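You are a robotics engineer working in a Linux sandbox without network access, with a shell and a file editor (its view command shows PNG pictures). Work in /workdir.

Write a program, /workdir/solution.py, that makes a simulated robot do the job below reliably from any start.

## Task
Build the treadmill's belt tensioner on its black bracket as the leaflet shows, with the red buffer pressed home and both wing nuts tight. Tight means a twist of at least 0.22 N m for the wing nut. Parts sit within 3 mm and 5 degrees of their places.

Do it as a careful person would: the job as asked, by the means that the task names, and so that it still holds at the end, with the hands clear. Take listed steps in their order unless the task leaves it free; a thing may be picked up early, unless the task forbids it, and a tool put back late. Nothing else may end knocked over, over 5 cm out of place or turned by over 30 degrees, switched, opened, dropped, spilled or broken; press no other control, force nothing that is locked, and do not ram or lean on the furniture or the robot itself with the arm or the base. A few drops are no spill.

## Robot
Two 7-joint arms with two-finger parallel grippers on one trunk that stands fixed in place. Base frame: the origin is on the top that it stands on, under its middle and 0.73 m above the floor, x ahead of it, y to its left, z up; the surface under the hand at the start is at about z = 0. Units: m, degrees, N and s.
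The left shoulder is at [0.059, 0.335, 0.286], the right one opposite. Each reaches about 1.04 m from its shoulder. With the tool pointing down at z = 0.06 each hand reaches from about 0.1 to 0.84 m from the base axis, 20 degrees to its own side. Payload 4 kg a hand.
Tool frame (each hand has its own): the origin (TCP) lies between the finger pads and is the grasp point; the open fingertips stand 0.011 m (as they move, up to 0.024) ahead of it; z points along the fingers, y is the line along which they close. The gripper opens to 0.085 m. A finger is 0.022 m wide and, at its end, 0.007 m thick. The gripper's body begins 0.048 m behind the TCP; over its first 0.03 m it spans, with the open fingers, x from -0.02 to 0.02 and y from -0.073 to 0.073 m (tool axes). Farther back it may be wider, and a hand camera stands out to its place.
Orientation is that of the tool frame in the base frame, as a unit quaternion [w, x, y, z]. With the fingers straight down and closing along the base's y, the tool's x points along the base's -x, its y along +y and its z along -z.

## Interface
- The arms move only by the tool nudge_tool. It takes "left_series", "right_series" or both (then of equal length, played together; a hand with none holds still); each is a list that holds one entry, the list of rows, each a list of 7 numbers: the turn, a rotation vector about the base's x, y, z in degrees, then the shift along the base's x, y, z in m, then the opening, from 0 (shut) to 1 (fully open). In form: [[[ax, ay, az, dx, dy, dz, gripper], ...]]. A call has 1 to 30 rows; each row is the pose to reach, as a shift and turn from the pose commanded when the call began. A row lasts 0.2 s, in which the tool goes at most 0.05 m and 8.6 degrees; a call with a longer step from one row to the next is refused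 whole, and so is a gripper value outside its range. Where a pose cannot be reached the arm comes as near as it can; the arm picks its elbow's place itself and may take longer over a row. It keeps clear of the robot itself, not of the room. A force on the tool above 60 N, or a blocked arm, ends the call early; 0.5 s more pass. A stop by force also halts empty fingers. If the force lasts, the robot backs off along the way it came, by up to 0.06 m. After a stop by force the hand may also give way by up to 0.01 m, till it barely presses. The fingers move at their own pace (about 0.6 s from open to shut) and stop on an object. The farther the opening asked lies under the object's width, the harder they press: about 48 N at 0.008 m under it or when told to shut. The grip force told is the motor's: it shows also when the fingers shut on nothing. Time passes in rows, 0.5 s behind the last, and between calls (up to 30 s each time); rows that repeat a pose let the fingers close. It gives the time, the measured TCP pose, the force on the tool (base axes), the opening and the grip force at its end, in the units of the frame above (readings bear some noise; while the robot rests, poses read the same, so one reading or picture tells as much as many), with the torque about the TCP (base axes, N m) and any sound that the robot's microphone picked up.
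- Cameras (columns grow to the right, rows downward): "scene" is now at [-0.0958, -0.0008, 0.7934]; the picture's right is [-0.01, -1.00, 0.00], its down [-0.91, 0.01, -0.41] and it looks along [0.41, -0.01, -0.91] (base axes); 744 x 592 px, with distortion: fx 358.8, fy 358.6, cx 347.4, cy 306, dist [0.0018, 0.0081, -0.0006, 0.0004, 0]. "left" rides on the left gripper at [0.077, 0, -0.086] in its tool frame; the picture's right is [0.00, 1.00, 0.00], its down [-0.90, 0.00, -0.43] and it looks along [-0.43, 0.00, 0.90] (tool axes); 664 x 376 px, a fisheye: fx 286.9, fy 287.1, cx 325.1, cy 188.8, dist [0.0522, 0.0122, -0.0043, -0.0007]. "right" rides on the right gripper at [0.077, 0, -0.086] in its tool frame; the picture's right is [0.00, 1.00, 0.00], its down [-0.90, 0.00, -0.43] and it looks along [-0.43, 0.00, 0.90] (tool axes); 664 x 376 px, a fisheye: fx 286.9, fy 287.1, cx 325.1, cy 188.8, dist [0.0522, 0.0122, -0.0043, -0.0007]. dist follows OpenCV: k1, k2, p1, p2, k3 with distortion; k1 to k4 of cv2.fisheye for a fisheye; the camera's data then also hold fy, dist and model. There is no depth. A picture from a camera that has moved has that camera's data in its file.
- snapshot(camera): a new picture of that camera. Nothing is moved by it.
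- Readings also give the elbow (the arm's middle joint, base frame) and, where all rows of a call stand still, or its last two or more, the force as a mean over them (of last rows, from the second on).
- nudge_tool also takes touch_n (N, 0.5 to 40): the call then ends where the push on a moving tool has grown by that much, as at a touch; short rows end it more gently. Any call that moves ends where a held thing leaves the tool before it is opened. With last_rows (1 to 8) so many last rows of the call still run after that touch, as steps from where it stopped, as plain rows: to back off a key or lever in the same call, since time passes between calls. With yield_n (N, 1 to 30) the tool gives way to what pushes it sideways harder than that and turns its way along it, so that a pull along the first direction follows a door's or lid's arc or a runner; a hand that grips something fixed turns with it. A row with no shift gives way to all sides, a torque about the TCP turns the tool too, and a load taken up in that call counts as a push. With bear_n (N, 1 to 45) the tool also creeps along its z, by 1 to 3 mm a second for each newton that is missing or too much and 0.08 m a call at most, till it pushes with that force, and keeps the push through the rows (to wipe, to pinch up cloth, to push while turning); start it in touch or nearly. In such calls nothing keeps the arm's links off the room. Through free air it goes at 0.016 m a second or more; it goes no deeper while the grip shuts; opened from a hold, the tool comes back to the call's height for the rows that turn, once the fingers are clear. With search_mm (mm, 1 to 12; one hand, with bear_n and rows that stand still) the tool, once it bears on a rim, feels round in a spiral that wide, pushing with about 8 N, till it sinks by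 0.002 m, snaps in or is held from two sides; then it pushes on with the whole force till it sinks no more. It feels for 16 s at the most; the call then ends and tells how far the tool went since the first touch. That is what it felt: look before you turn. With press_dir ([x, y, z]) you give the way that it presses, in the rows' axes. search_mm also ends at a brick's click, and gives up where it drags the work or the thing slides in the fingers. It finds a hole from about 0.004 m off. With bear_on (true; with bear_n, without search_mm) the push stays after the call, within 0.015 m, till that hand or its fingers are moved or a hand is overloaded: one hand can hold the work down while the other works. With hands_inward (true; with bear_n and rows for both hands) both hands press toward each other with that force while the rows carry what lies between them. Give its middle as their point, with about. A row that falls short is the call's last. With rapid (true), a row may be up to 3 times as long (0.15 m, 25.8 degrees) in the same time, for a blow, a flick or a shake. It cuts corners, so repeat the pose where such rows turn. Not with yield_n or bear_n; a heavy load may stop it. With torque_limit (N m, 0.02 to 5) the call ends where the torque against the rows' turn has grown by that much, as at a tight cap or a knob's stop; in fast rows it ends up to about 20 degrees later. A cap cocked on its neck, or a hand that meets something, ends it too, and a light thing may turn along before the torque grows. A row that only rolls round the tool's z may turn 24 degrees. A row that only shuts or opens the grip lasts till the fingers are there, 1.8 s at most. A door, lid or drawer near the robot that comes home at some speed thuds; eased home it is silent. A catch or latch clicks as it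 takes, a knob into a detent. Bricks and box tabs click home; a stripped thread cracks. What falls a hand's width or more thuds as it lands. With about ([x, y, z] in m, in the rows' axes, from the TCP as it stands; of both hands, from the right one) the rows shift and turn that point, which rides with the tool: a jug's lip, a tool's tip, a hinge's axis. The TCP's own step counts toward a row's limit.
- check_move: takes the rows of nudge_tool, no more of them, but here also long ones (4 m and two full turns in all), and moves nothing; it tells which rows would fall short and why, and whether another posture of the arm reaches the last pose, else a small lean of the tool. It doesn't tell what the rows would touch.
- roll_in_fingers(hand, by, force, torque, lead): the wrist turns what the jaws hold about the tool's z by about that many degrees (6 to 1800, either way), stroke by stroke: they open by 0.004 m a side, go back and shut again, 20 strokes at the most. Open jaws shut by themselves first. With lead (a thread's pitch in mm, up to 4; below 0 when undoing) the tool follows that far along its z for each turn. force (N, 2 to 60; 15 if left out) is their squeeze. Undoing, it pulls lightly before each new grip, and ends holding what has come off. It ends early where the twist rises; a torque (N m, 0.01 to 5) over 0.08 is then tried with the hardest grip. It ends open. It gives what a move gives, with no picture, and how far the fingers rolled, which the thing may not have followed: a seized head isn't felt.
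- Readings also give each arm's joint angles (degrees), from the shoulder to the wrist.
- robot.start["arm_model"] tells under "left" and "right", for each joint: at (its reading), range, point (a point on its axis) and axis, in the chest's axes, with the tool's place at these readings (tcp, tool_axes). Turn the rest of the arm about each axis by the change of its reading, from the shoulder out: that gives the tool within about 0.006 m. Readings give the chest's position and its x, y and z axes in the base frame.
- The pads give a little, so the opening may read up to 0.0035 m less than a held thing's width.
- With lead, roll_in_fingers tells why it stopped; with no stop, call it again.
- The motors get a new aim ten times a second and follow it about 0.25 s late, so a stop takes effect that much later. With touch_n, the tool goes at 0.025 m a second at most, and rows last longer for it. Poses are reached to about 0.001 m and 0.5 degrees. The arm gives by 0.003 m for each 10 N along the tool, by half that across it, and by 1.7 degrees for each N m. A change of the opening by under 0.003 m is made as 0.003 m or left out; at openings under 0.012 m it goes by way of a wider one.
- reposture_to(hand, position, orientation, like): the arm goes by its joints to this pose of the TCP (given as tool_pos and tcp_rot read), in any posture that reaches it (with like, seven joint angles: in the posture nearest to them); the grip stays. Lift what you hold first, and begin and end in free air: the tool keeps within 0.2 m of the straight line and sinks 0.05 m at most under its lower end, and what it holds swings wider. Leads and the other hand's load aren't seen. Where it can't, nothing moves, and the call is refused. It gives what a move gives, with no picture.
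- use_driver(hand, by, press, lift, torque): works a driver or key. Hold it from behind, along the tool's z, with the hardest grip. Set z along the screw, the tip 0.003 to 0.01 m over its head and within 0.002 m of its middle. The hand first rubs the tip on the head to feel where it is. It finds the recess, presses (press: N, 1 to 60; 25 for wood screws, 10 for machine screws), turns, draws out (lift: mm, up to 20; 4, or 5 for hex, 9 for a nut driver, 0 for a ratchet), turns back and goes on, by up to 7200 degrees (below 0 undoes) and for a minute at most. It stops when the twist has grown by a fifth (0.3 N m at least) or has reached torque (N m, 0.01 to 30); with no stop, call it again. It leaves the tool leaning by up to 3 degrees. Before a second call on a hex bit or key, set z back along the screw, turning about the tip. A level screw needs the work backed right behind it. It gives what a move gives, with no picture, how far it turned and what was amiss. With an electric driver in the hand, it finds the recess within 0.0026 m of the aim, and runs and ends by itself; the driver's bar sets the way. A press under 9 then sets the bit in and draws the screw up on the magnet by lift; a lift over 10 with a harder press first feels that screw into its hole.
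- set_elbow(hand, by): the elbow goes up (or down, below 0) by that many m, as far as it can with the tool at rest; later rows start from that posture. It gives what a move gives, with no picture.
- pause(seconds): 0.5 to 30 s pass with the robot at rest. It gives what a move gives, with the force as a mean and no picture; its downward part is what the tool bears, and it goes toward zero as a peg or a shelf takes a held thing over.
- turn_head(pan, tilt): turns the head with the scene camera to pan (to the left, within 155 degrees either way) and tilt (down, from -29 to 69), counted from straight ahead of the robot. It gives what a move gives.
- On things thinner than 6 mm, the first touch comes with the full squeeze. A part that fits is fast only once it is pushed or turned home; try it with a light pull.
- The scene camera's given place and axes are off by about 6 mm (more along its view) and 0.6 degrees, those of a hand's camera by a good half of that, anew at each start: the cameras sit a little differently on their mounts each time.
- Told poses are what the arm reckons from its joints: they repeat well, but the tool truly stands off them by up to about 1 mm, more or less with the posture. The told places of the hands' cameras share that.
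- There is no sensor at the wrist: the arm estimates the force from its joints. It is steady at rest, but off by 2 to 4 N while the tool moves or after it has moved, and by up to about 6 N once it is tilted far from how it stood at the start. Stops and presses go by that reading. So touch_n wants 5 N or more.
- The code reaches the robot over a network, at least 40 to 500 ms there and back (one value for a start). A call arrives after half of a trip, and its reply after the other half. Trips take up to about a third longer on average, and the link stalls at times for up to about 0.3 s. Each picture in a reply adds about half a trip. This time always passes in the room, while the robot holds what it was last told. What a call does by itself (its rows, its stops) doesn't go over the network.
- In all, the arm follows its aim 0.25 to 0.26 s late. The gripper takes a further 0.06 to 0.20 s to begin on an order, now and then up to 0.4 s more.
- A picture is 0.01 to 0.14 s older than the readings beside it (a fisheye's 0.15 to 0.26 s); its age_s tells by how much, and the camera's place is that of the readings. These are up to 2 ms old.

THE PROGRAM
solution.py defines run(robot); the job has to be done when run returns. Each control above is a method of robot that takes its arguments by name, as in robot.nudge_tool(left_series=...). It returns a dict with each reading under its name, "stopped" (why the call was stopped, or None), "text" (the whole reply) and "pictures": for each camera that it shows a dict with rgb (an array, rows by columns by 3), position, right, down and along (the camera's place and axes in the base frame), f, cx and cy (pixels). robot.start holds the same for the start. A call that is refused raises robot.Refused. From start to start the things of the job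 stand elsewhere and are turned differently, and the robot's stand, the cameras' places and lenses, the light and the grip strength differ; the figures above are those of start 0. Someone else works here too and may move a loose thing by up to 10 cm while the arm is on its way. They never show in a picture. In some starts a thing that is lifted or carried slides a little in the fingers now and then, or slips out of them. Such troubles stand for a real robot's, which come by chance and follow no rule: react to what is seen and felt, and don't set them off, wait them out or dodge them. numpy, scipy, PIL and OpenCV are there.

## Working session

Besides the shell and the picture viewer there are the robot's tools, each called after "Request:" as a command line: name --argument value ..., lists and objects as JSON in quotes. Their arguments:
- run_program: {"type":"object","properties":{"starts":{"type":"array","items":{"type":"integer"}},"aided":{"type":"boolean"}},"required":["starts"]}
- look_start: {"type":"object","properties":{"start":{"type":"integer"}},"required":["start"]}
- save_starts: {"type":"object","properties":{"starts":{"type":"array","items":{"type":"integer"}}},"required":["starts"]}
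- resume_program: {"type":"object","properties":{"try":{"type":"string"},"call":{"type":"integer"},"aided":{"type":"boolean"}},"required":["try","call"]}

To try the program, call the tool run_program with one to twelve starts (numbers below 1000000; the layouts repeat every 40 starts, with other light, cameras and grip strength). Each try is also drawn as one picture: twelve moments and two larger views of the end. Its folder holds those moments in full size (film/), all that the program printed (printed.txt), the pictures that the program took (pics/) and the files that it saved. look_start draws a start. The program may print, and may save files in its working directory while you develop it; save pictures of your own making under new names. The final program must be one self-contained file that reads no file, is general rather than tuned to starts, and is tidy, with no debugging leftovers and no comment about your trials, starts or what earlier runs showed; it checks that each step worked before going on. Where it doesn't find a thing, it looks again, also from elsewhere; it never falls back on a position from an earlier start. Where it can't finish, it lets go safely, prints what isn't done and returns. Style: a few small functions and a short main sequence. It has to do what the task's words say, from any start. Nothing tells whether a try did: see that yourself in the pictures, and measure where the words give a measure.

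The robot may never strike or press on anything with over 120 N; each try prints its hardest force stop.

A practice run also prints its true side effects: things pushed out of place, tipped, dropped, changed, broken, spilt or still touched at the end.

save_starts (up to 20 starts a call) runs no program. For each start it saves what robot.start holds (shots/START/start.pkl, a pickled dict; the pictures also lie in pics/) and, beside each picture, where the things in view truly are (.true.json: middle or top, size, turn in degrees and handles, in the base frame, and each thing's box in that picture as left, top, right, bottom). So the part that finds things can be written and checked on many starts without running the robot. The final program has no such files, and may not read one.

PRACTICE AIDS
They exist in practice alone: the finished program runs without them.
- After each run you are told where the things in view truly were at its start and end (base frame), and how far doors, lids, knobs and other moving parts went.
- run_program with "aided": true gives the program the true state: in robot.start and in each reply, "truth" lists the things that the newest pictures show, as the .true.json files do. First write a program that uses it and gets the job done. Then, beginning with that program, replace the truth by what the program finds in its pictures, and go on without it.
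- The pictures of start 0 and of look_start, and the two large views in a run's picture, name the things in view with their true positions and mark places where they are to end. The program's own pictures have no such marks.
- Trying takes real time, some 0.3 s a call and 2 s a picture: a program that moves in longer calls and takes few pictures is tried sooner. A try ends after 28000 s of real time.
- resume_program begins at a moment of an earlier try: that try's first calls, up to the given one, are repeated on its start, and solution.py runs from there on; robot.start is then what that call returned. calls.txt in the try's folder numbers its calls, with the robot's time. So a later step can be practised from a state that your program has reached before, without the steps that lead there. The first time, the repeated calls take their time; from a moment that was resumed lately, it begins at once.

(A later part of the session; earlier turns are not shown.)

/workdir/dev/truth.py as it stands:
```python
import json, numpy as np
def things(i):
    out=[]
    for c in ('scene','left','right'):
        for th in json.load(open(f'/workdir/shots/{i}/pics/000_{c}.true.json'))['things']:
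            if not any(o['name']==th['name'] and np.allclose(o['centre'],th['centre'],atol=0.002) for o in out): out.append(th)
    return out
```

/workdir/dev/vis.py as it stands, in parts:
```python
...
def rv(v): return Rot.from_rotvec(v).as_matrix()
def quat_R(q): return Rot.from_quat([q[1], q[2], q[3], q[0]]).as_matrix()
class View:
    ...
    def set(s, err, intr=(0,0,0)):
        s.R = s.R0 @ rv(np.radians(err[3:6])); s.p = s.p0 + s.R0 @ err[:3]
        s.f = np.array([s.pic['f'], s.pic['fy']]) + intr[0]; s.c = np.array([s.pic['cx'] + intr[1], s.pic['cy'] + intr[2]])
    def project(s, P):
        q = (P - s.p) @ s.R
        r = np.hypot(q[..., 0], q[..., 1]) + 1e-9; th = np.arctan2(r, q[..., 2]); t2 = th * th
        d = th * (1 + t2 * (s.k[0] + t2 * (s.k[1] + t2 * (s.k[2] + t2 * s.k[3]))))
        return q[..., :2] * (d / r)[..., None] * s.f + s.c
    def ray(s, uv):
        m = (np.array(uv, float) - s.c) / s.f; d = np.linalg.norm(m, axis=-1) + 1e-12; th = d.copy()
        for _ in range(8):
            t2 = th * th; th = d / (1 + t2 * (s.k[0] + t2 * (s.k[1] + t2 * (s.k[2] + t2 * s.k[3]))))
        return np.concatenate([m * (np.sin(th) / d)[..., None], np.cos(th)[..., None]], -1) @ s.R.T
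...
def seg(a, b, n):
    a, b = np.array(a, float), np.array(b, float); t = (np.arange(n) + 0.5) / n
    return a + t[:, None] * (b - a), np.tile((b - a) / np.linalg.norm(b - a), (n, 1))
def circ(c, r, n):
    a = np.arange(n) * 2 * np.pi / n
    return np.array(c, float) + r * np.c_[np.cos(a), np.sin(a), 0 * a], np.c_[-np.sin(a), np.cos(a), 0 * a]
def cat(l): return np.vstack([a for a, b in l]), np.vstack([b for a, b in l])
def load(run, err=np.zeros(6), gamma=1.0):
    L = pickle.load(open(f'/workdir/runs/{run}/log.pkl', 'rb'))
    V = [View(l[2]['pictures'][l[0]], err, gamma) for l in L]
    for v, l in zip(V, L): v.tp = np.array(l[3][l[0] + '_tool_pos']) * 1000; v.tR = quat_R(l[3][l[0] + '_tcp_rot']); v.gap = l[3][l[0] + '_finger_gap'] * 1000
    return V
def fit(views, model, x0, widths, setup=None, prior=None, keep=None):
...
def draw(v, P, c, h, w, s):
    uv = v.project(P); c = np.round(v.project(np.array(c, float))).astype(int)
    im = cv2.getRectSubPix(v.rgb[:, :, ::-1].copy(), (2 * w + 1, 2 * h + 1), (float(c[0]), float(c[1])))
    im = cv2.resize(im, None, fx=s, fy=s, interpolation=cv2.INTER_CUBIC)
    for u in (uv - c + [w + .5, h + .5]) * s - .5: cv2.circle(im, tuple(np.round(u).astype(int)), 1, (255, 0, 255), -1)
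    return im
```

```bash
cd /workdir/dev; cat > cal2.py <<'EOF'
from vis import *
np.set_printoptions(suppress=True, precision=2, linewidth=150)
def tri(p1, d1, p2, d2):
    b = (d1 * d2).sum(-1); w = p1 - p2; d = (d1 * w).sum(-1); e = (d2 * w).sum(-1)
    den = np.maximum(1 - b * b, 1e-6); s = (b * e - d) / den; t = (e - b * d) / den
    A = p1 + s[:, None] * d1; B = p2 + t[:, None] * d2
    return (A + B) / 2, np.linalg.norm(A - B, axis=1), np.minimum(s, t), b
for run, n in (('004_start0', 23), ('005_start2', 25)):
    V = load(run)[:n]; sift = cv2.SIFT_create(contrastThreshold=0.02, enable_precise_upscale=True)
    F = []
    for v in V:
        m = np.full(v.rgb.shape[:2], 255, np.uint8); m[222:, :245] = 0; m[222:, 405:] = 0; m[330:] = 0
        k, d = sift.detectAndCompute(cv2.cvtColor(v.rgb, cv2.COLOR_RGB2GRAY), m); F.append((np.array([a.pt for a in k]), d, np.array([a.size for a in k])))
    M = []
    for i in range(n):
        for j in range(i):
            ms = [a for a, b in cv2.BFMatcher().knnMatch(F[i][1], F[j][1], 2) if a.distance < 0.75 * b.distance and F[i][2][a.queryIdx] < 6]
            if not ms: continue
            a = F[i][0][[m.queryIdx for m in ms]]; b = F[j][0][[m.trainIdx for m in ms]]
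            X, gap, s, c = tri(V[i].p, V[i].ray(a), V[j].p, V[j].ray(b))
            ok = (gap < 12) & (s > 50) & (X[:, 2] > -30) & (X[:, 2] < 280) & (c < 0.995)
            if ok.sum() > 2: M.append((i, j, a[ok], b[ok]))
    print(run, sum(len(m[2]) for m in M))
    def res(x, free):
        for k, v in enumerate(V): v.set(x[:6] + (np.r_[v.R0.T @ x[9+6*k:12+6*k], v.R0.T @ x[12+6*k:15+6*k]] if free else 0), x[6:9])
        r = []
        for i, j, a, b in M:
            X = tri(V[i].p, V[i].ray(a), V[j].p, V[j].ray(b))[0]
            r += [(V[i].project(X) - a).ravel(), (V[j].project(X) - b).ravel()]
        return np.concatenate(r + [x[9:] * np.tile([.5, .5, .5, 3, 3, 3], n)] if free else r)
    for intr in (0, 1):
        f = lambda x: res(np.r_[x[:6], x[6:9] * intr], False)
        s = least_squares(f, np.zeros(9), loss='soft_l1', f_scale=1); s = least_squares(f, s.x, loss='cauchy', f_scale=0.3)
        print(intr, s.x, np.median(np.abs(s.fun)))
EOF
time python3 cal2.py
```

```text
004_start0 3615
0 [ 1.    3.19  4.69 -0.1   0.15 -0.06  0.    0.    0.  ] 0.09372695666817776
1 [ 1.05  3.1   5.47 -0.02  0.23 -0.06 -0.68  0.49 -0.48] 0.09422077932597972
005_start2 1461
0 [ 1.16  1.22  1.8  -0.17 -0.43 -0.06  0.    0.    0.  ] 0.2037349502150363
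1 [ 0.31  1.07  3.19 -0.28 -1.05 -0.12 -2.07 -4.19  0.3 ] 0.19051511119300102
real	0m18.787s
user	0m26.986s
sys	0m0.444s
```

```bash
cd /workdir/dev; cat > cal3.py <<'EOF'
from vis import *
np.set_printoptions(suppress=True, precision=3, linewidth=150)
for run in ('004_start0', '005_start2'):
    V = load(run)
    print(np.mean([v.tR.T @ (v.p0 - v.tp) for v in V], 0), np.std([v.tR.T @ (v.p0 - v.tp) for v in V], 0), Rot.from_matrix([v.tR.T @ v.R0 for v in V]).mean().as_matrix().T.ravel()*100)
V = load('004_start0', np.array([1.0, 3.19, 4.69, -0.1, 0.15, -0.06]))
def pad(gap, tip, s, w=11, th=7, L=37.5):
    y0, y1 = s * gap / 2, s * (gap / 2 + th)
    return [seg([w, y0, tip - L], [w, y0, tip], 20), seg([w, y1, tip - L], [w, y1, tip], 20), seg([w, y0, tip], [w, y1, tip], 5), seg([w, y0, tip], [-w, y0, tip], 12), seg([-w, y0, tip], [-w, y0, tip - L], 12), seg([w, y0, tip - L], [w, y1, tip - L], 5), seg([w, y0, tip - L], [-w, y0, tip - L], 10)]
ims = []
for v in (V[20], V[14]):
    P, T = cat(pad(85.3, 11, 1) + pad(85.3, 11, -1)); P = P @ v.tR.T + v.tp
    v.rgb = (255 * (v.rgb / 255.) ** 0.6).astype(np.uint8)
    ims.append(np.hstack([draw(v, P, v.tp + v.tR @ [4, s * 45, -9], 55, 60, 5) for s in (-1, 1)]))
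cv2.imwrite('/tmp/a.png', np.vstack(ims))
EOF
python3 cal3.py
```

```text
[ 76.951  -0.196 -85.752] [0.394 0.407 0.243] [  0.063 100.      0.016 -90.273   0.063 -43.021 -43.021   0.013  90.273]
[ 76.987  -0.194 -85.591] [0.367 0.329 0.408] [ -0.128 100.     -0.049 -90.277  -0.137 -43.011 -43.011  -0.011  90.278]
```

View /tmp/a.png

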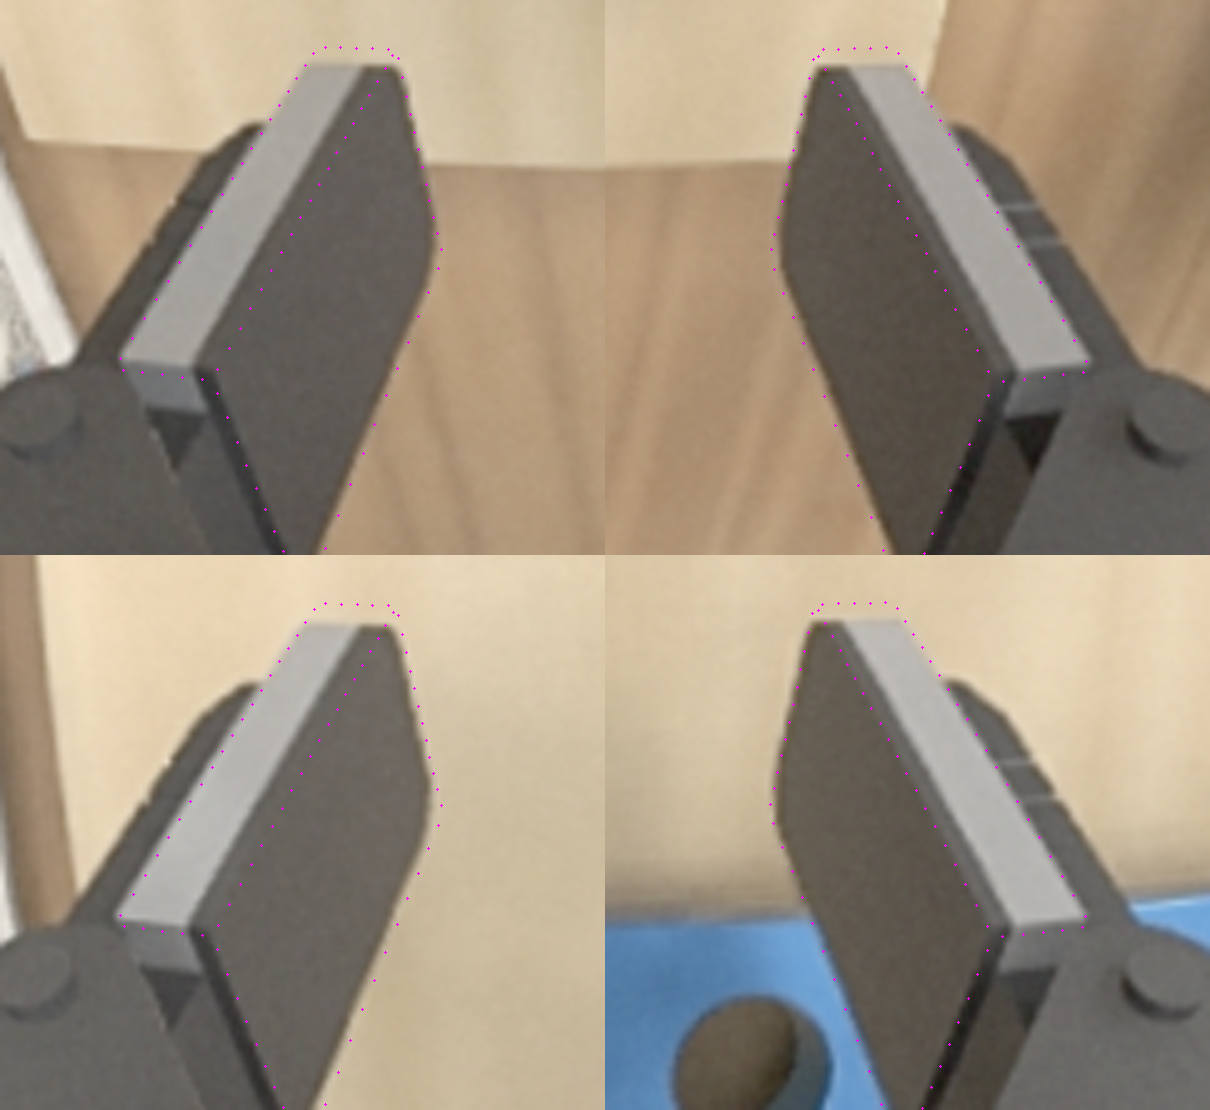

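```bash
cd /workdir/dev; cat > cal4.py <<'EOF'
from vis import *
np.set_printoptions(suppress=True, precision=2, linewidth=150)
ps, Rs = [], []
for i in range(40):
    s = pickle.load(open(f'../shots/{i}/start.pkl', 'rb'))
    for h in ('left', 'right'):
        v = View(s['pictures'][h]); R = quat_R(s[h + '_tcp_rot'])
        ps.append(R.T @ (v.p0 - np.array(s[h + '_tool_pos']) * 1000)); Rs.append(R.T @ v.R0)
MP = np.mean(ps, 0); MR = Rot.from_matrix(Rs).mean().as_matrix()
print(MP, np.std(ps, 0), MR.T.ravel() * 100, np.degrees(np.arcsin(-MR[0, 2])))
def pads(d, gap):
    xf, xb, y0, y1, y2, zt, zb, zt2, dy = d
    out = []
    for s in (-1, 1):
        a, b, c = s * (gap / 2 + y0), s * (gap / 2 + y1), s * (gap / 2 + y2)
        out += [seg([xf, b, zb + 2], [xf, b, zt - 2], 16), seg([xf, c, zb + 2], [xf, c, zt - 2], 16), seg([xf, b + s * .5, zt], [xf, c - s * .5, zt], 6), seg([xf, b + s * .5, zb], [xf, c - s * .5, zb], 6),
                seg([xf - 4, a, zt2], [xb + 4, a, zt2], 10), seg([xb, a, zt - 6], [xb, a, zb + 4], 14)]
    return cat(out)
def model(x, v):
    P, T = pads(x[6:], 85.3); R = v.R0 @ MR.T
    return (P - MP) @ R.T + v.p0, T @ R.T
if __name__ == '__main__':
    V = load('004_start0')[14:]
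    e0 = np.array([1.0, 3.19, 4.69, -0.1, 0.15, -0.06])
    d0 = np.array([11, -11, 0, 1.5, 7, 9.5, -27, 9.5, 0])
    x, r = fit(V, model, np.r_[e0, d0], (4, 3, 2, 2), lambda x, v, k: v.set(x[:6]), prior=lambda x: np.r_[(x[:6] - e0) * [3, 3, 3, 10, 10, 10], (x[6] + x[7]) * 0.0, x[8] * 10, (x[11] - x[13]) * 10, x[14]])
    print(x, r); d = x[6:]
    for run in ('004_start0', '005_start2'):
      for sl in (slice(0, 7), slice(7, 14), slice(14, 23)):
        V = load(run)[sl]
        x, r = fit(V, lambda x, v: model(np.r_[x, d], v), e0 if '4' in run else [1, 1, 1, 0, 0, 0], (5, 4, 3, 2, 2), lambda x, v, k: v.set(x[:6]), prior=lambda x: x * [.05, .05, .05, .5, .5, .5])
        print(run, x, r)
EOF
python3 cal4.py
```

```text
[ 76.77  -0.03 -85.6 ] [0.35 0.32 0.32] [ -0.02 100.     0.01 -90.27  -0.01 -43.02 -43.02  -0.02  90.27] 25.481616159338966
[  0.93   3.19   4.69  -0.07   0.15  -0.06   8.96 -10.61   0.     3.18   8.49  11.2  -23.99  11.2    0.  ] 0.06024310136949285
004_start0 [ 0.89  3.22  4.67 -0.05  0.17 -0.06] 0.062321258081018314
004_start0 [ 0.93  3.3   4.67  0.    0.15 -0.06] 0.06668506075965043
004_start0 [ 0.9   3.22  4.68 -0.05  0.16 -0.07] 0.06104164226173431
005_start2 [ 0.74  0.6   1.4  -0.3  -0.35 -0.04] 0.07434683185317674
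005_start2 [ 0.73  0.63  1.39 -0.28 -0.35 -0.05] 0.07596417468684233
005_start2 [ 0.72  0.66  1.41 -0.26 -0.35 -0.06] 0.07767158589176772
```

```bash
cd /workdir/dev
python3 - <<'EOF'
from vis import *
from truth import things
np.set_printoptions(suppress=True, precision=2, linewidth=150)
for run in ('004_start0','005_start2'):
    L=pickle.load(open(f'../runs/{run}/log.pkl','rb'))
    for l in L[::3]:
        o=l[3]; S=np.array([.06,.33,.2856]); R=quat_R(o['left_tcp_rot']); W=np.array(o['left_tool_pos'])-R[:,2]*.3095; E=np.array(o['left_elbow'])
        a=(W-S)/np.linalg.norm(W-S); up=np.array([0,0,1])-a*a[2]; up/=np.linalg.norm(up); side=np.cross(up,a)
        print(np.array(o['left_tool_pos']), 'swivel %.0f'%np.degrees(np.arctan2((E-S)@side,(E-S)@up)), o['left_joint angles'])
out=[]
for i in range(40):
    T=things(i); w=[t for t in T if t['name']=='thick washer'][0]['centre']; l=[t for t in T if t['name']=='tensioner leaflet']
    if l and (abs(l[0]['centre'][0]-w[0]-.22)>.002 or abs(l[0]['centre'][1]-w[1]-.05)>.002 or l[0]['yaw']!=-90): print(i, np.array(l[0]['centre'])-w, l[0]['yaw'])
EOF
cat > dims.py <<'EOF'
from vis import *
np.set_printoptions(suppress=True, precision=2, linewidth=150)
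E0 = np.array([0.93, 3.19, 4.69, -0.07, 0.15, -0.06]); E2 = np.array([.9, .9, 1.6, -.22, -.39, -.05])
def nof(x, v, P, q): return ~((q[:, 1] > 222) & (np.abs(q[:, 0] - 325) > 80))
def sil(v, c, r, z0, z1, n=10):
    d = v.p[:2] - c[:2]; L = np.linalg.norm(d); a = np.arctan2(d[1], d[0]); b = np.arccos(min(r / L, 1))
    return [seg([c[0] + r * np.cos(t), c[1] + r * np.sin(t), z0], [c[0] + r * np.cos(t), c[1] + r * np.sin(t), z1], n) for t in (a - b, a + b)]
V = load('004_start0', E0)[:14]
def pad(x, v):
    c = [[-1, -1], [1, -1], [1, 1], [-1, 1]]; c = [[x[0] + a * x[3] / 2, x[1] + b * x[4] / 2, x[2]] for a, b in c]
    return cat([seg(c[i], c[(i + 1) % 4], 15) for i in range(4)])
print('pad', *fit(V, pad, [250, 7, 24.5, 30, 25], (4, 3, 2), keep=nof))
ims = []
for name, x0, z0, z1 in (('stud', [250, 108, 60, 3.5, 4], 42, 57), ('stop', [250, 56, 40, 3.5, 4], 18, 36), ('pinA', [225, -35, 45, 2.5, 3], 20, 42), ('pinB', [275, -35, 45, 2.5, 3], 20, 42)):
    m = lambda x, v: cat([circ(x[:3], x[3], 24)] + sil(v, x, x[4], z0, z1))
    best = min((fit(V, m, np.array(x0) + [0, dy, dz, 0, 0], (4, 3, 2), keep=nof) for dy in (-3, 0, 3) for dz in (-3, 0, 3)), key=lambda a: a[1])
    print(name, *best); x = best[0]
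    ims.append(np.hstack([draw(V[k], m(x, V[k])[0], x[:3] - [0, 0, 12], 35, 35, 4) for k in (0, 2, 5, 8)]))
cv2.imwrite('/tmp/a.png', np.vstack(ims))
EOF
python3 dims.py
```

```text
[0.29 0.05 0.14] swivel 20 [17.4, 37.8, -30.9, 99.3, 0.8, 65.3, 134.1]
[0.25 0.05 0.13] swivel 3 [52.0, 19.7, -4.2, 121.4, 2.0, 39.0, 77.8]
[0.25 0.05 0.13] swivel -5 [69.5, 19.7, 18.1, 122.0, -9.7, 39.8, 0.0]
[0.25 0.05 0.13] swivel -18 [91.0, 23.9, 46.9, 122.6, -25.7, 43.7, -72.4]
[0.22 0.05 0.12] swivel -8 [100.3, 18.5, 25.7, 133.3, 25.7, 27.3, -99.0]
[0.38 0.2  0.07] swivel 25 [3.9, 35.4, -42.2, 125.9, 60.3, 45.1, 38.6]
[0.46 0.14 0.07] swivel 25 [12.1, 42.2, -36.1, 106.8, 52.6, 51.6, 50.2]
[0.3  0.28 0.14] swivel 7 [-12.4, 10.6, -26.9, 134.4, 8.0, 36.6, -20.4]
[0.29 0.05 0.14] swivel 29 [10.4, 41.4, -43.2, 99.4, 9.0, 65.5, 125.2]
[0.25 0.05 0.13] swivel -7 [72.9, 20.0, 21.9, 122.1, -11.5, 39.9, -43.4]
[0.22 0.05 0.12] swivel -13 [109.8, 20.1, 37.8, 133.4, 16.5, 25.8, -88.6]
[0.12 0.02 0.06] swivel 5 [68.3, 37.5, -5.6, 111.9, -5.8, 49.3, -19.1]
[ 0.24 -0.1   0.06] swivel 6 [61.0, 51.2, -6.1, 77.6, -0.7, 70.8, -15.4]
[ 0.22 -0.16  0.07] swivel 8 [65.3, 56.1, -7.2, 64.9, -1.1, 78.1, -20.4]
[ 0.1  -0.14  0.08] swivel 10 [72.2, 49.4, -11.6, 78.2, -1.7, 70.4, -30.9]
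[ 0.11 -0.21  0.09] swivel -0 [88.1, 45.1, 2.6, 81.2, 1.4, 55.8, -70.2]
[0.37 0.1  0.07] swivel 20 [29.4, 43.5, -27.2, 102.7, 35.6, 60.6, 13.1]
[ 0.34 -0.    0.04] swivel 22 [29.5, 43.4, -30.2, 107.5, 33.8, 38.6, 9.9]
[ 0.34 -0.    0.04] swivel 22 [29.6, 43.4, -30.1, 107.5, 33.6, 38.5, 10.1]
5 [0.22 0.08 0.11] -90.0
8 [0.22 0.04 0.11] -89.0
11 [0.22 0.04 0.11] -91.0
17 [0.22 0.04 0.11] -91.0
24 [0.23 0.06 0.11] -90.0
26 [0.23 0.05 0.11] -90.0
27 [0.22 0.04 0.11] -90.0
28 [0.22 0.02 0.11] -90.0
32 [0.23 0.04 0.11] -90.0
33 [0.23 0.03 0.11] -90.0
34 [0.22 0.07 0.11] -89.0
37 [0.22 0.05 0.11] -90.0
pad [250.36   7.2   24.3   30.15  25.04] 0.21952061210729468
stud [250.29 105.    60.02   3.04   4.15] 0.3281265533996982
stop [250.47  55.02  37.33   3.35   3.33] 0.40924252449481735
pinA [226.45 -33.15  42.26   2.32   2.75] 0.40033915690623345
pinB [274.32 -33.34  41.11   2.59   2.68] 0.4374330776669843
```

View /tmp/a.png

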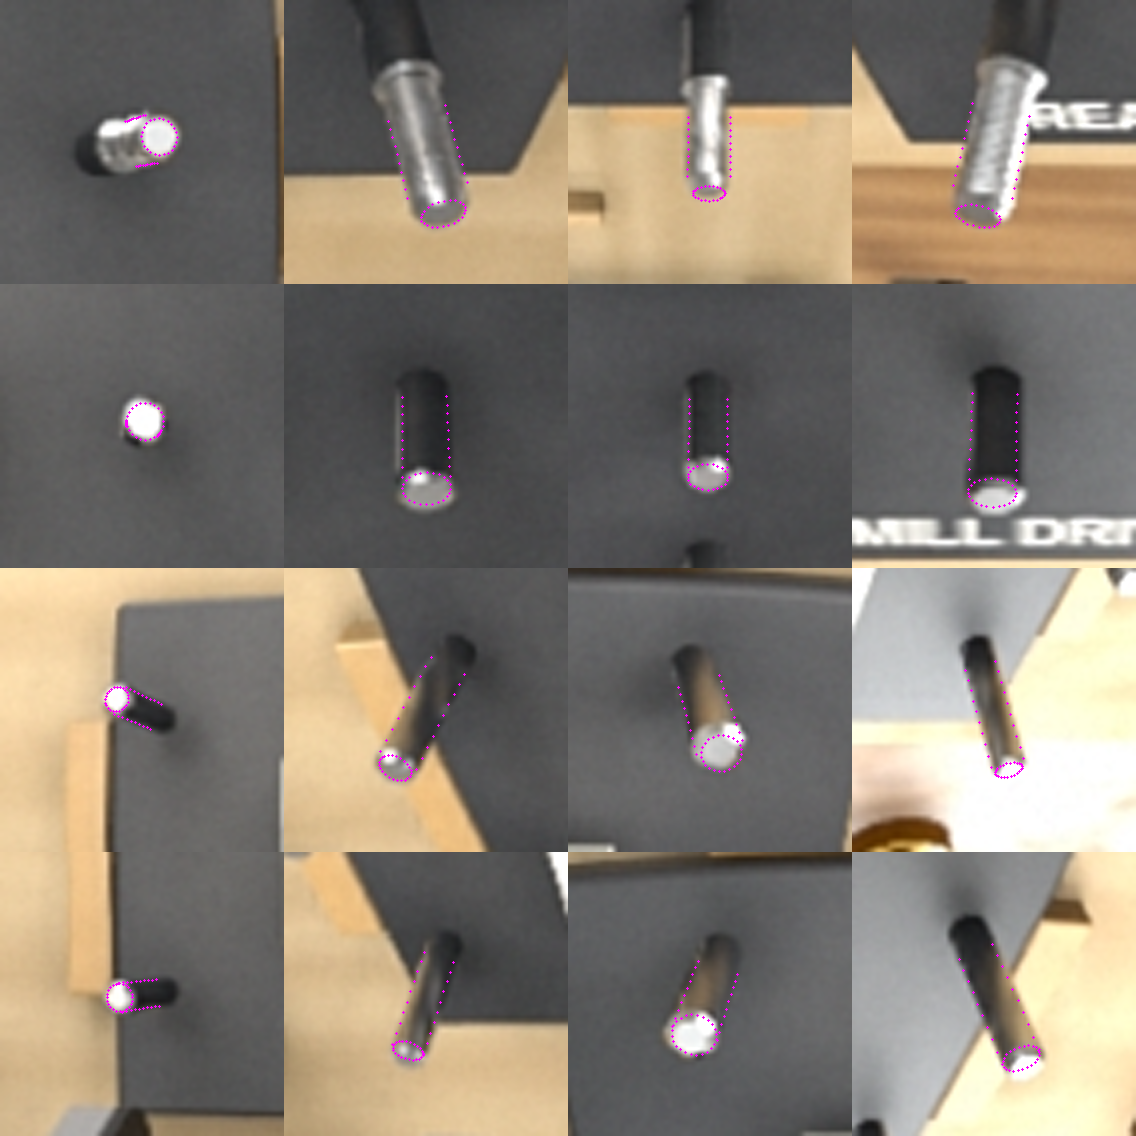

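```bash
cd /workdir/dev; cat > dims2.py <<'EOF'
from vis import *
exec(open('dims.py').read().split("V = load")[0])
A = load('004_start0', E0); B = load('005_start2', E2)
ims = []
def go(name, V, m, x0, h=40, s=4, ws=(4, 3, 2, 1.5), **k):
    x, r = fit(V, m, x0, ws, keep=nof, **k); print(name, x, round(r, 2))
    ims.append(np.hstack([cv2.resize(draw(v, m(x, v)[0], m(x, v)[0].mean(0), h, h, s), (260, 260)) for v in (V + V)[:3]])); return x
def near(v, c, r, n=24, span=75, far=False):
    a = np.arctan2(v.p[1] - c[1], v.p[0] - c[0]) + np.radians(np.linspace(-span, span, n)) + np.pi * far
    return np.array(c) + r * np.c_[np.cos(a), np.sin(a), 0 * a], np.c_[-np.sin(a), np.cos(a), 0 * a]
go('bush x y ztop zfl zbot rb rh rf', B[7:10], lambda x, v: cat([circ([x[0], x[1], x[2]], x[5], 30), circ([x[0], x[1], x[2]], x[6], 30), near(v, [x[0], x[1], x[3]], x[7], 30, 110), near(v, [x[0], x[1], x[4]], x[7])]), [122, 10, 22, 8, 0, 9, 5.2, 15])
go('spacer x y z r rh', B[13:16], lambda x, v: cat([circ(x[:3], x[3], 30), circ(x[:3], x[4], 30)]), [261, -200, 21, 9, 5.5])
go('bearing x y z r ro ri rh', B[13:16], lambda x, v: cat([circ(x[:3], r, 30) for r in x[3:]]), [220, -170, 26, 15, 12.7, 8, 5.5], ws=(2, 2, 1.5))
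go('pulley x y z r rr zr rh', B[16:19], lambda x, v: cat([circ(x[:3], x[3], 40), circ(x[:3], x[4], 30), near(v, [x[0], x[1], x[5]], x[4], 20, 60, True), near(v, [x[0], x[1], x[5]], x[6], 16, 60, True)]), [99, -138, 28, 27.5, 15.3, 19, 7.5], 60, 3)
go('washer', A[14:17], lambda x, v: cat([circ(x[:3], r, 30) for r in x[3:]]), [380, 200, 21, 12.5, 4.8])
def arm(x, v):
    R = rv([0, 0, np.radians(x[3])]) @ rv([np.radians(x[4]), 0, 0]) @ rv([0, np.radians(x[5]), 0])
    a, b, w, r1, d2, r2, d3, h, th = x[6:]
    c = [[a, -w, 0], [b, -w, 0], [b, w, 0], [a, w, 0]]
    P, T = cat([seg(c[i], c[(i + 1) % 4], 20) for i in range(4)] + [circ([0, 0, 0], r1, 24), circ([d2, 0, 0], r2, 24), circ([d3, 0, h], 3.1, 16)])
    return P @ R.T + x[:3], T @ R.T
best = min((fit(A[20:23], arm, [329, 280 + dy, 25, 178, roll, 0, -18, 117, 18, 9.3, 50, 8.5, 98, 62, 12], (8, 5, 3, 2), keep=nof, prior=lambda x: np.r_[x[14] - 12, .05 * (x[12] - 98), .05 * (x[13] - 62)]) for roll in (-16, 16) for dy in (-7, 7)), key=lambda a: a[1])[0]
go('arm', A[20:23], arm, best, 110, 2, prior=lambda x: np.r_[x[14] - 12])
WING = np.array([[7.5, 2.5], [11.5, 4.5], [20, 13], [20, 17], [18, 19.5], [14, 20], [8, 11]])
def nut(x, v):
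    R = rv([0, 0, np.radians(x[3])]); W = x[5:].reshape(-1, 2)
    l = [seg([s * W[i, 0], W[i, 1], 0], [s * W[i + 1, 0], W[i + 1, 1], 0], 8) for s in (-1, 1) for i in range(len(W) - 1)]
    l += [seg([-6, x[4], 0], [6, x[4], 0], 2)]
    P, T = cat(l); return P @ R.T + x[:3], T @ R.T
best = min((fit(A[17:20], lambda x, v: nut(np.r_[x, 10, WING.ravel()], v), [458 + 10 * np.sin(np.radians(yaw)), 134 - 10 * np.cos(np.radians(yaw)), 18.7, yaw], (5, 3, 2), keep=nof) for yaw in (-39, 141)), key=lambda a: a[1])[0]
x = go('nut', A[17:20], nut, np.r_[best, 10, WING.ravel()], 45, 4, prior=lambda x: np.r_[.3 * (x[5:] - WING.ravel()), x[4] - 10])
def gd(x, v):
    R = rv([0, 0, np.radians(x[3])]); w, h, d, r, zz = x[4:]
    c = [[-w, 0, 0], [w, 0, 0], [w, h, 0], [-w, h, 0]]
    l = [seg(c[i], c[(i + 1) % 4], 20) for i in range(4)]
    for s in (-1, 1):
        P, T = circ([0, 0, 0], r, 16); l.append((P[:, [0, 2, 1]] + [s * d, 0, zz], T[:, [0, 2, 1]]))
    P, T = cat(l); return P @ R.T + x[:3], T @ R.T
best = min((fit([B[14], B[15], B[17]], gd, [133 + 31 * np.sin(np.radians(yaw)), -242 - 31 * np.cos(np.radians(yaw)), 18, yaw, 36, 62, 24, 3.5, -9], (6, 4, 2), keep=nof) for yaw in (35, 125, 215, 305)), key=lambda a: a[1])[0]
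go('guide', [B[14], B[15], B[17]], gd, best, 80, 3)
cv2.imwrite('/tmp/a.png', np.vstack([np.hstack(ims[i:i + 2]) for i in range(0, 8, 2)]))
EOF
python3 dims2.py
```

```text
bush x y ztop zfl zbot rb rh rf [123.07   9.85  21.6    8.15  -0.39   8.34   5.64  14.39] 0.33
spacer x y z r rh [ 261.01 -199.99   20.59    8.47    5.86] 0.2
bearing x y z r ro ri rh [ 220.31 -169.7    25.59   14.49   12.91    7.55    5.71] 0.21
pulley x y z r rr zr rh [  99.14 -137.28   26.66   28.24   15.51   17.55    7.95] 0.29
washer [380.21 199.68  20.15  12.07   4.74] 0.44
arm [327.6  284.51  24.37 177.65 -15.55  -0.17 -19.72 114.88  17.75   9.61  50.07   8.64 122.9   48.16  12.  ] 0.14
nut [452.05 125.92  19.05 -37.78   9.96   9.17   2.26  10.16   4.9   19.87  13.04  18.7   17.02  17.6   18.88  14.16  20.16   7.29  11.91] 0.41
guide [ 108.8  -258.93   17.32  304.7    35.95   60.26   23.89    6.12   -4.31] 0.11
```

View /tmp/a.png

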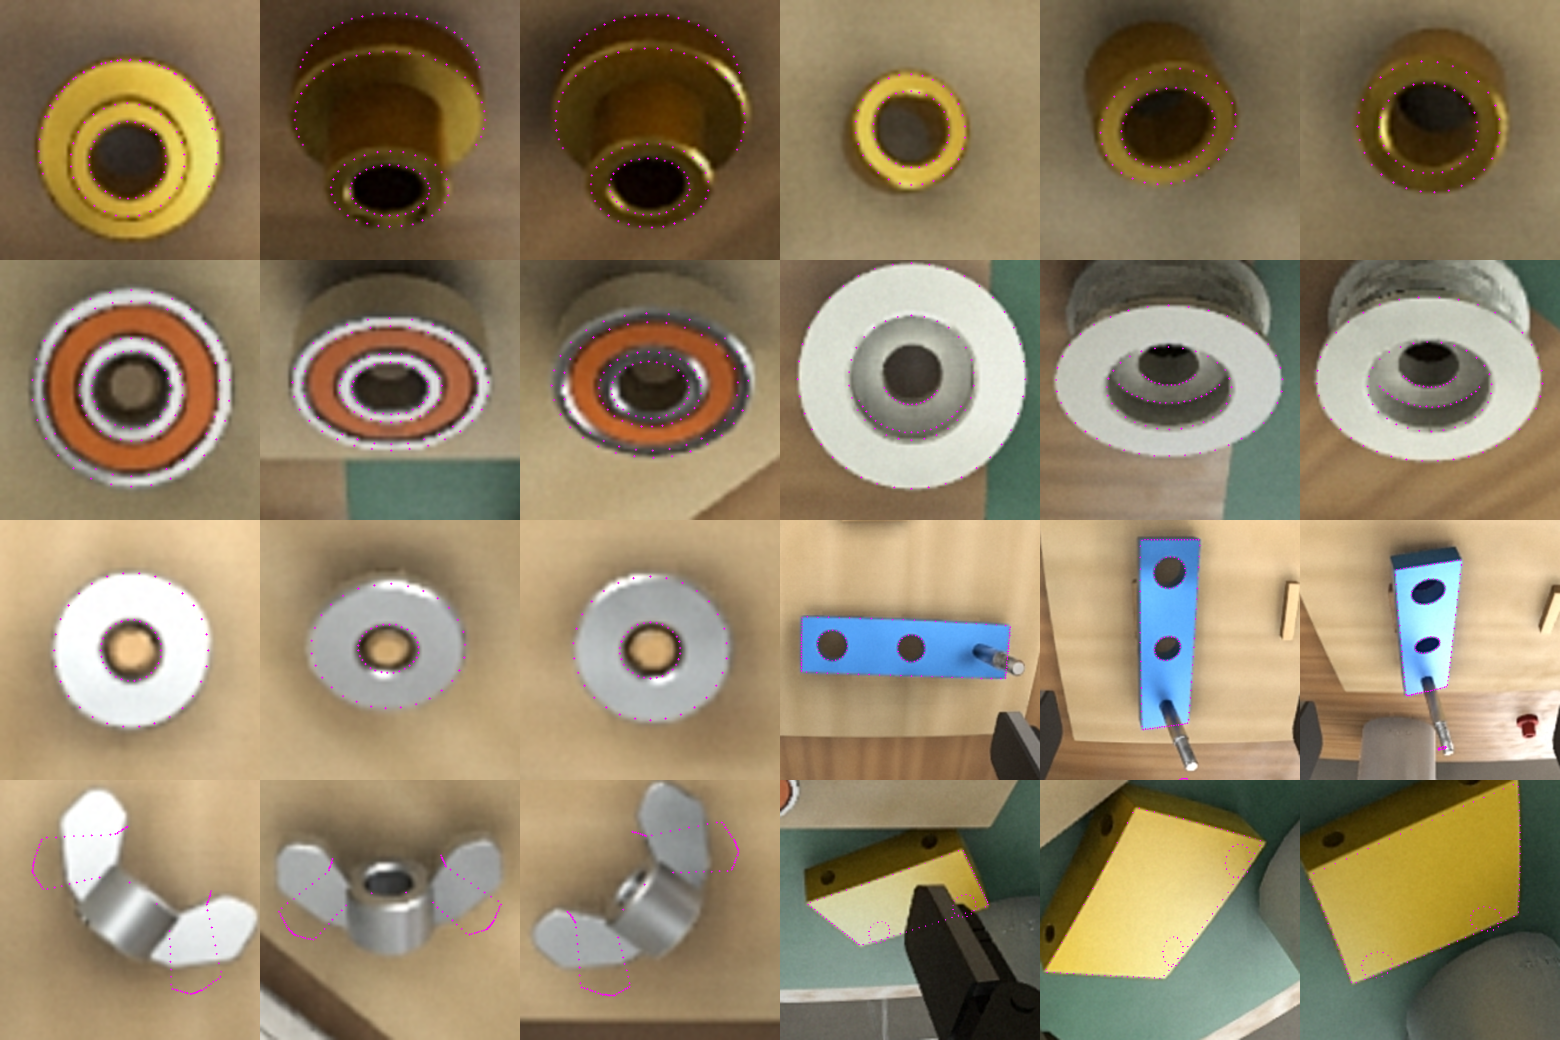

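```bash
cd /workdir/dev; cat > dims3.py <<'EOF'
from vis import *
src = open('dims2.py').read()
exec(src.split("go('bush")[0])
exec("def arm" + src.split("def arm")[1].split("best =")[0]); exec("WING" + src.split("\nWING")[1].split("best =")[0]); exec("def gd" + src.split("def gd")[1].split("best =")[0])
x0 = np.array([327.6, 284.51, 24.37, 177.65, -15.55, -0.17, -19.72, 114.88, 17.75, 9.61, 50.07, 8.64, 98, 62, 12])
for d3, h in ((95, 62), (98, 62), (100, 62)):
    x0[12:14] = d3, h
    print(*fit(A[20:23], arm, x0, (3, 2), keep=nof, prior=lambda x: np.r_[x[14] - 12]))
x0[12:14] = 97, 62
go('arm', A[20:23], arm, x0, 110, 2, prior=lambda x: np.r_[x[14] - 12])
yaw = 141
x = fit(A[17:20], lambda x, v: nut(np.r_[x, 10, WING.ravel()], v), [458 + 10 * np.sin(np.radians(yaw)), 134 - 10 * np.cos(np.radians(yaw)), 18.7, yaw], (5, 3, 2), keep=nof)[0]
x = go('nut', A[17:20], nut, np.r_[x, 10, WING.ravel()], 45, 4, prior=lambda x: np.r_[.3 * (x[5:] - WING.ravel()), x[4] - 10])
R = rv([0, 0, np.radians(x[3])]); g = np.mgrid[25:-5:-.05, -24:24:.05]; P = np.stack([g[1], g[0], 0 * g[0]], -1) @ R.T + x[:3]
uv = A[17].project(P).astype(np.float32); o = cv2.remap(A[17].rgb[:, :, ::-1].copy(), uv[..., 0], uv[..., 1], cv2.INTER_CUBIC)
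o[::100] = (255, 0, 0); o[:, 80::100] = (255, 0, 0)
yaw = 125
go('guide', [B[14], B[15], B[17]], gd, [133 + 31 * np.sin(np.radians(yaw)), -242 - 31 * np.cos(np.radians(yaw)), 18, yaw, 36, 62, 24, 3.5, -9], 80, 3, ws=(6, 4, 3, 2))
def tri(V, uv):
    Aa = 0; b = 0
    for v, u in zip(V, uv):
        d = v.ray(u); M = np.eye(3) - np.outer(d, d); Aa = Aa + M; b = b + M @ v.p
    return np.linalg.solve(Aa, b)
def nutup(x, v):
    R = rv([0, 0, np.radians(x[3])]); P, T = cat([circ([0, 0, 0], x[4], 20), circ([0, 0, 0], x[5], 20)] + [seg([s * 14, t * x[6], 10], [s * 18, t * x[6], 9.5], 5) for s in (-1, 1) for t in (-1, 1)])
    return P @ R.T + x[:3], T @ R.T
go('nutup', B[22:25], nutup, [370, 95, 19, 90, 7.5, 4.5, 1.75], 40, 4, ws=(3, 2, 2))
def base(x, v): return cat([near(v, [250.4, 55, x[0]], 4, 10, 50), near(v, [250.3, 105, x[0]], 5, 10, 50), near(v, [250.3, 105, x[1]], 4.7, 10, 60)])
go('plate z, shoulder z', [A[2], A[8], A[11]], base, [16, 37], 60, 3, ws=(3, 2, 2))
cv2.imwrite('/tmp/a.png', np.hstack([np.vstack(ims), cv2.copyMakeBorder(o, 0, 260 * len(ims) - 600, 0, 0, 0)[:, 200:]]))
EOF
python3 dims3.py
```

```text
[327.6  284.5   24.38 177.65 -15.61  -0.16 -19.73 114.88  17.75   9.61  50.06   8.65  95.07  61.84  12.  ] 0.14298192348179323
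[327.6  284.51  24.38 177.65 -15.55  -0.17 -19.73 114.87  17.74   9.61  50.06   8.64  95.09  61.87  12.  ] 0.1446669349613621
[327.61 284.5   24.38 177.65 -15.76  -0.15 -19.73 114.89  17.76   9.61  50.06   8.65 102.73  60.02  12.  ] 0.13914245110560391
arm [327.6  284.51  24.37 177.65 -15.6   -0.17 -19.72 114.87  17.75   9.61  50.07   8.64  95.07  61.83  12.  ] 0.14
nut [464.26 141.74  18.12 140.94  10.06   7.69   1.77  12.02   3.38  19.54  11.2   18.85  17.57  17.09  20.2   11.63  19.27   7.23  11.32] 0.21
guide [ 158.34 -224.63   17.28  124.66   35.96   62.18   24.06    3.42   -8.92] 0.2
nutup [369.94  95.03  18.68  89.98   7.83   4.53   1.7 ] 0.36
plate z, shoulder z [16.84 36.56] 0.15
```

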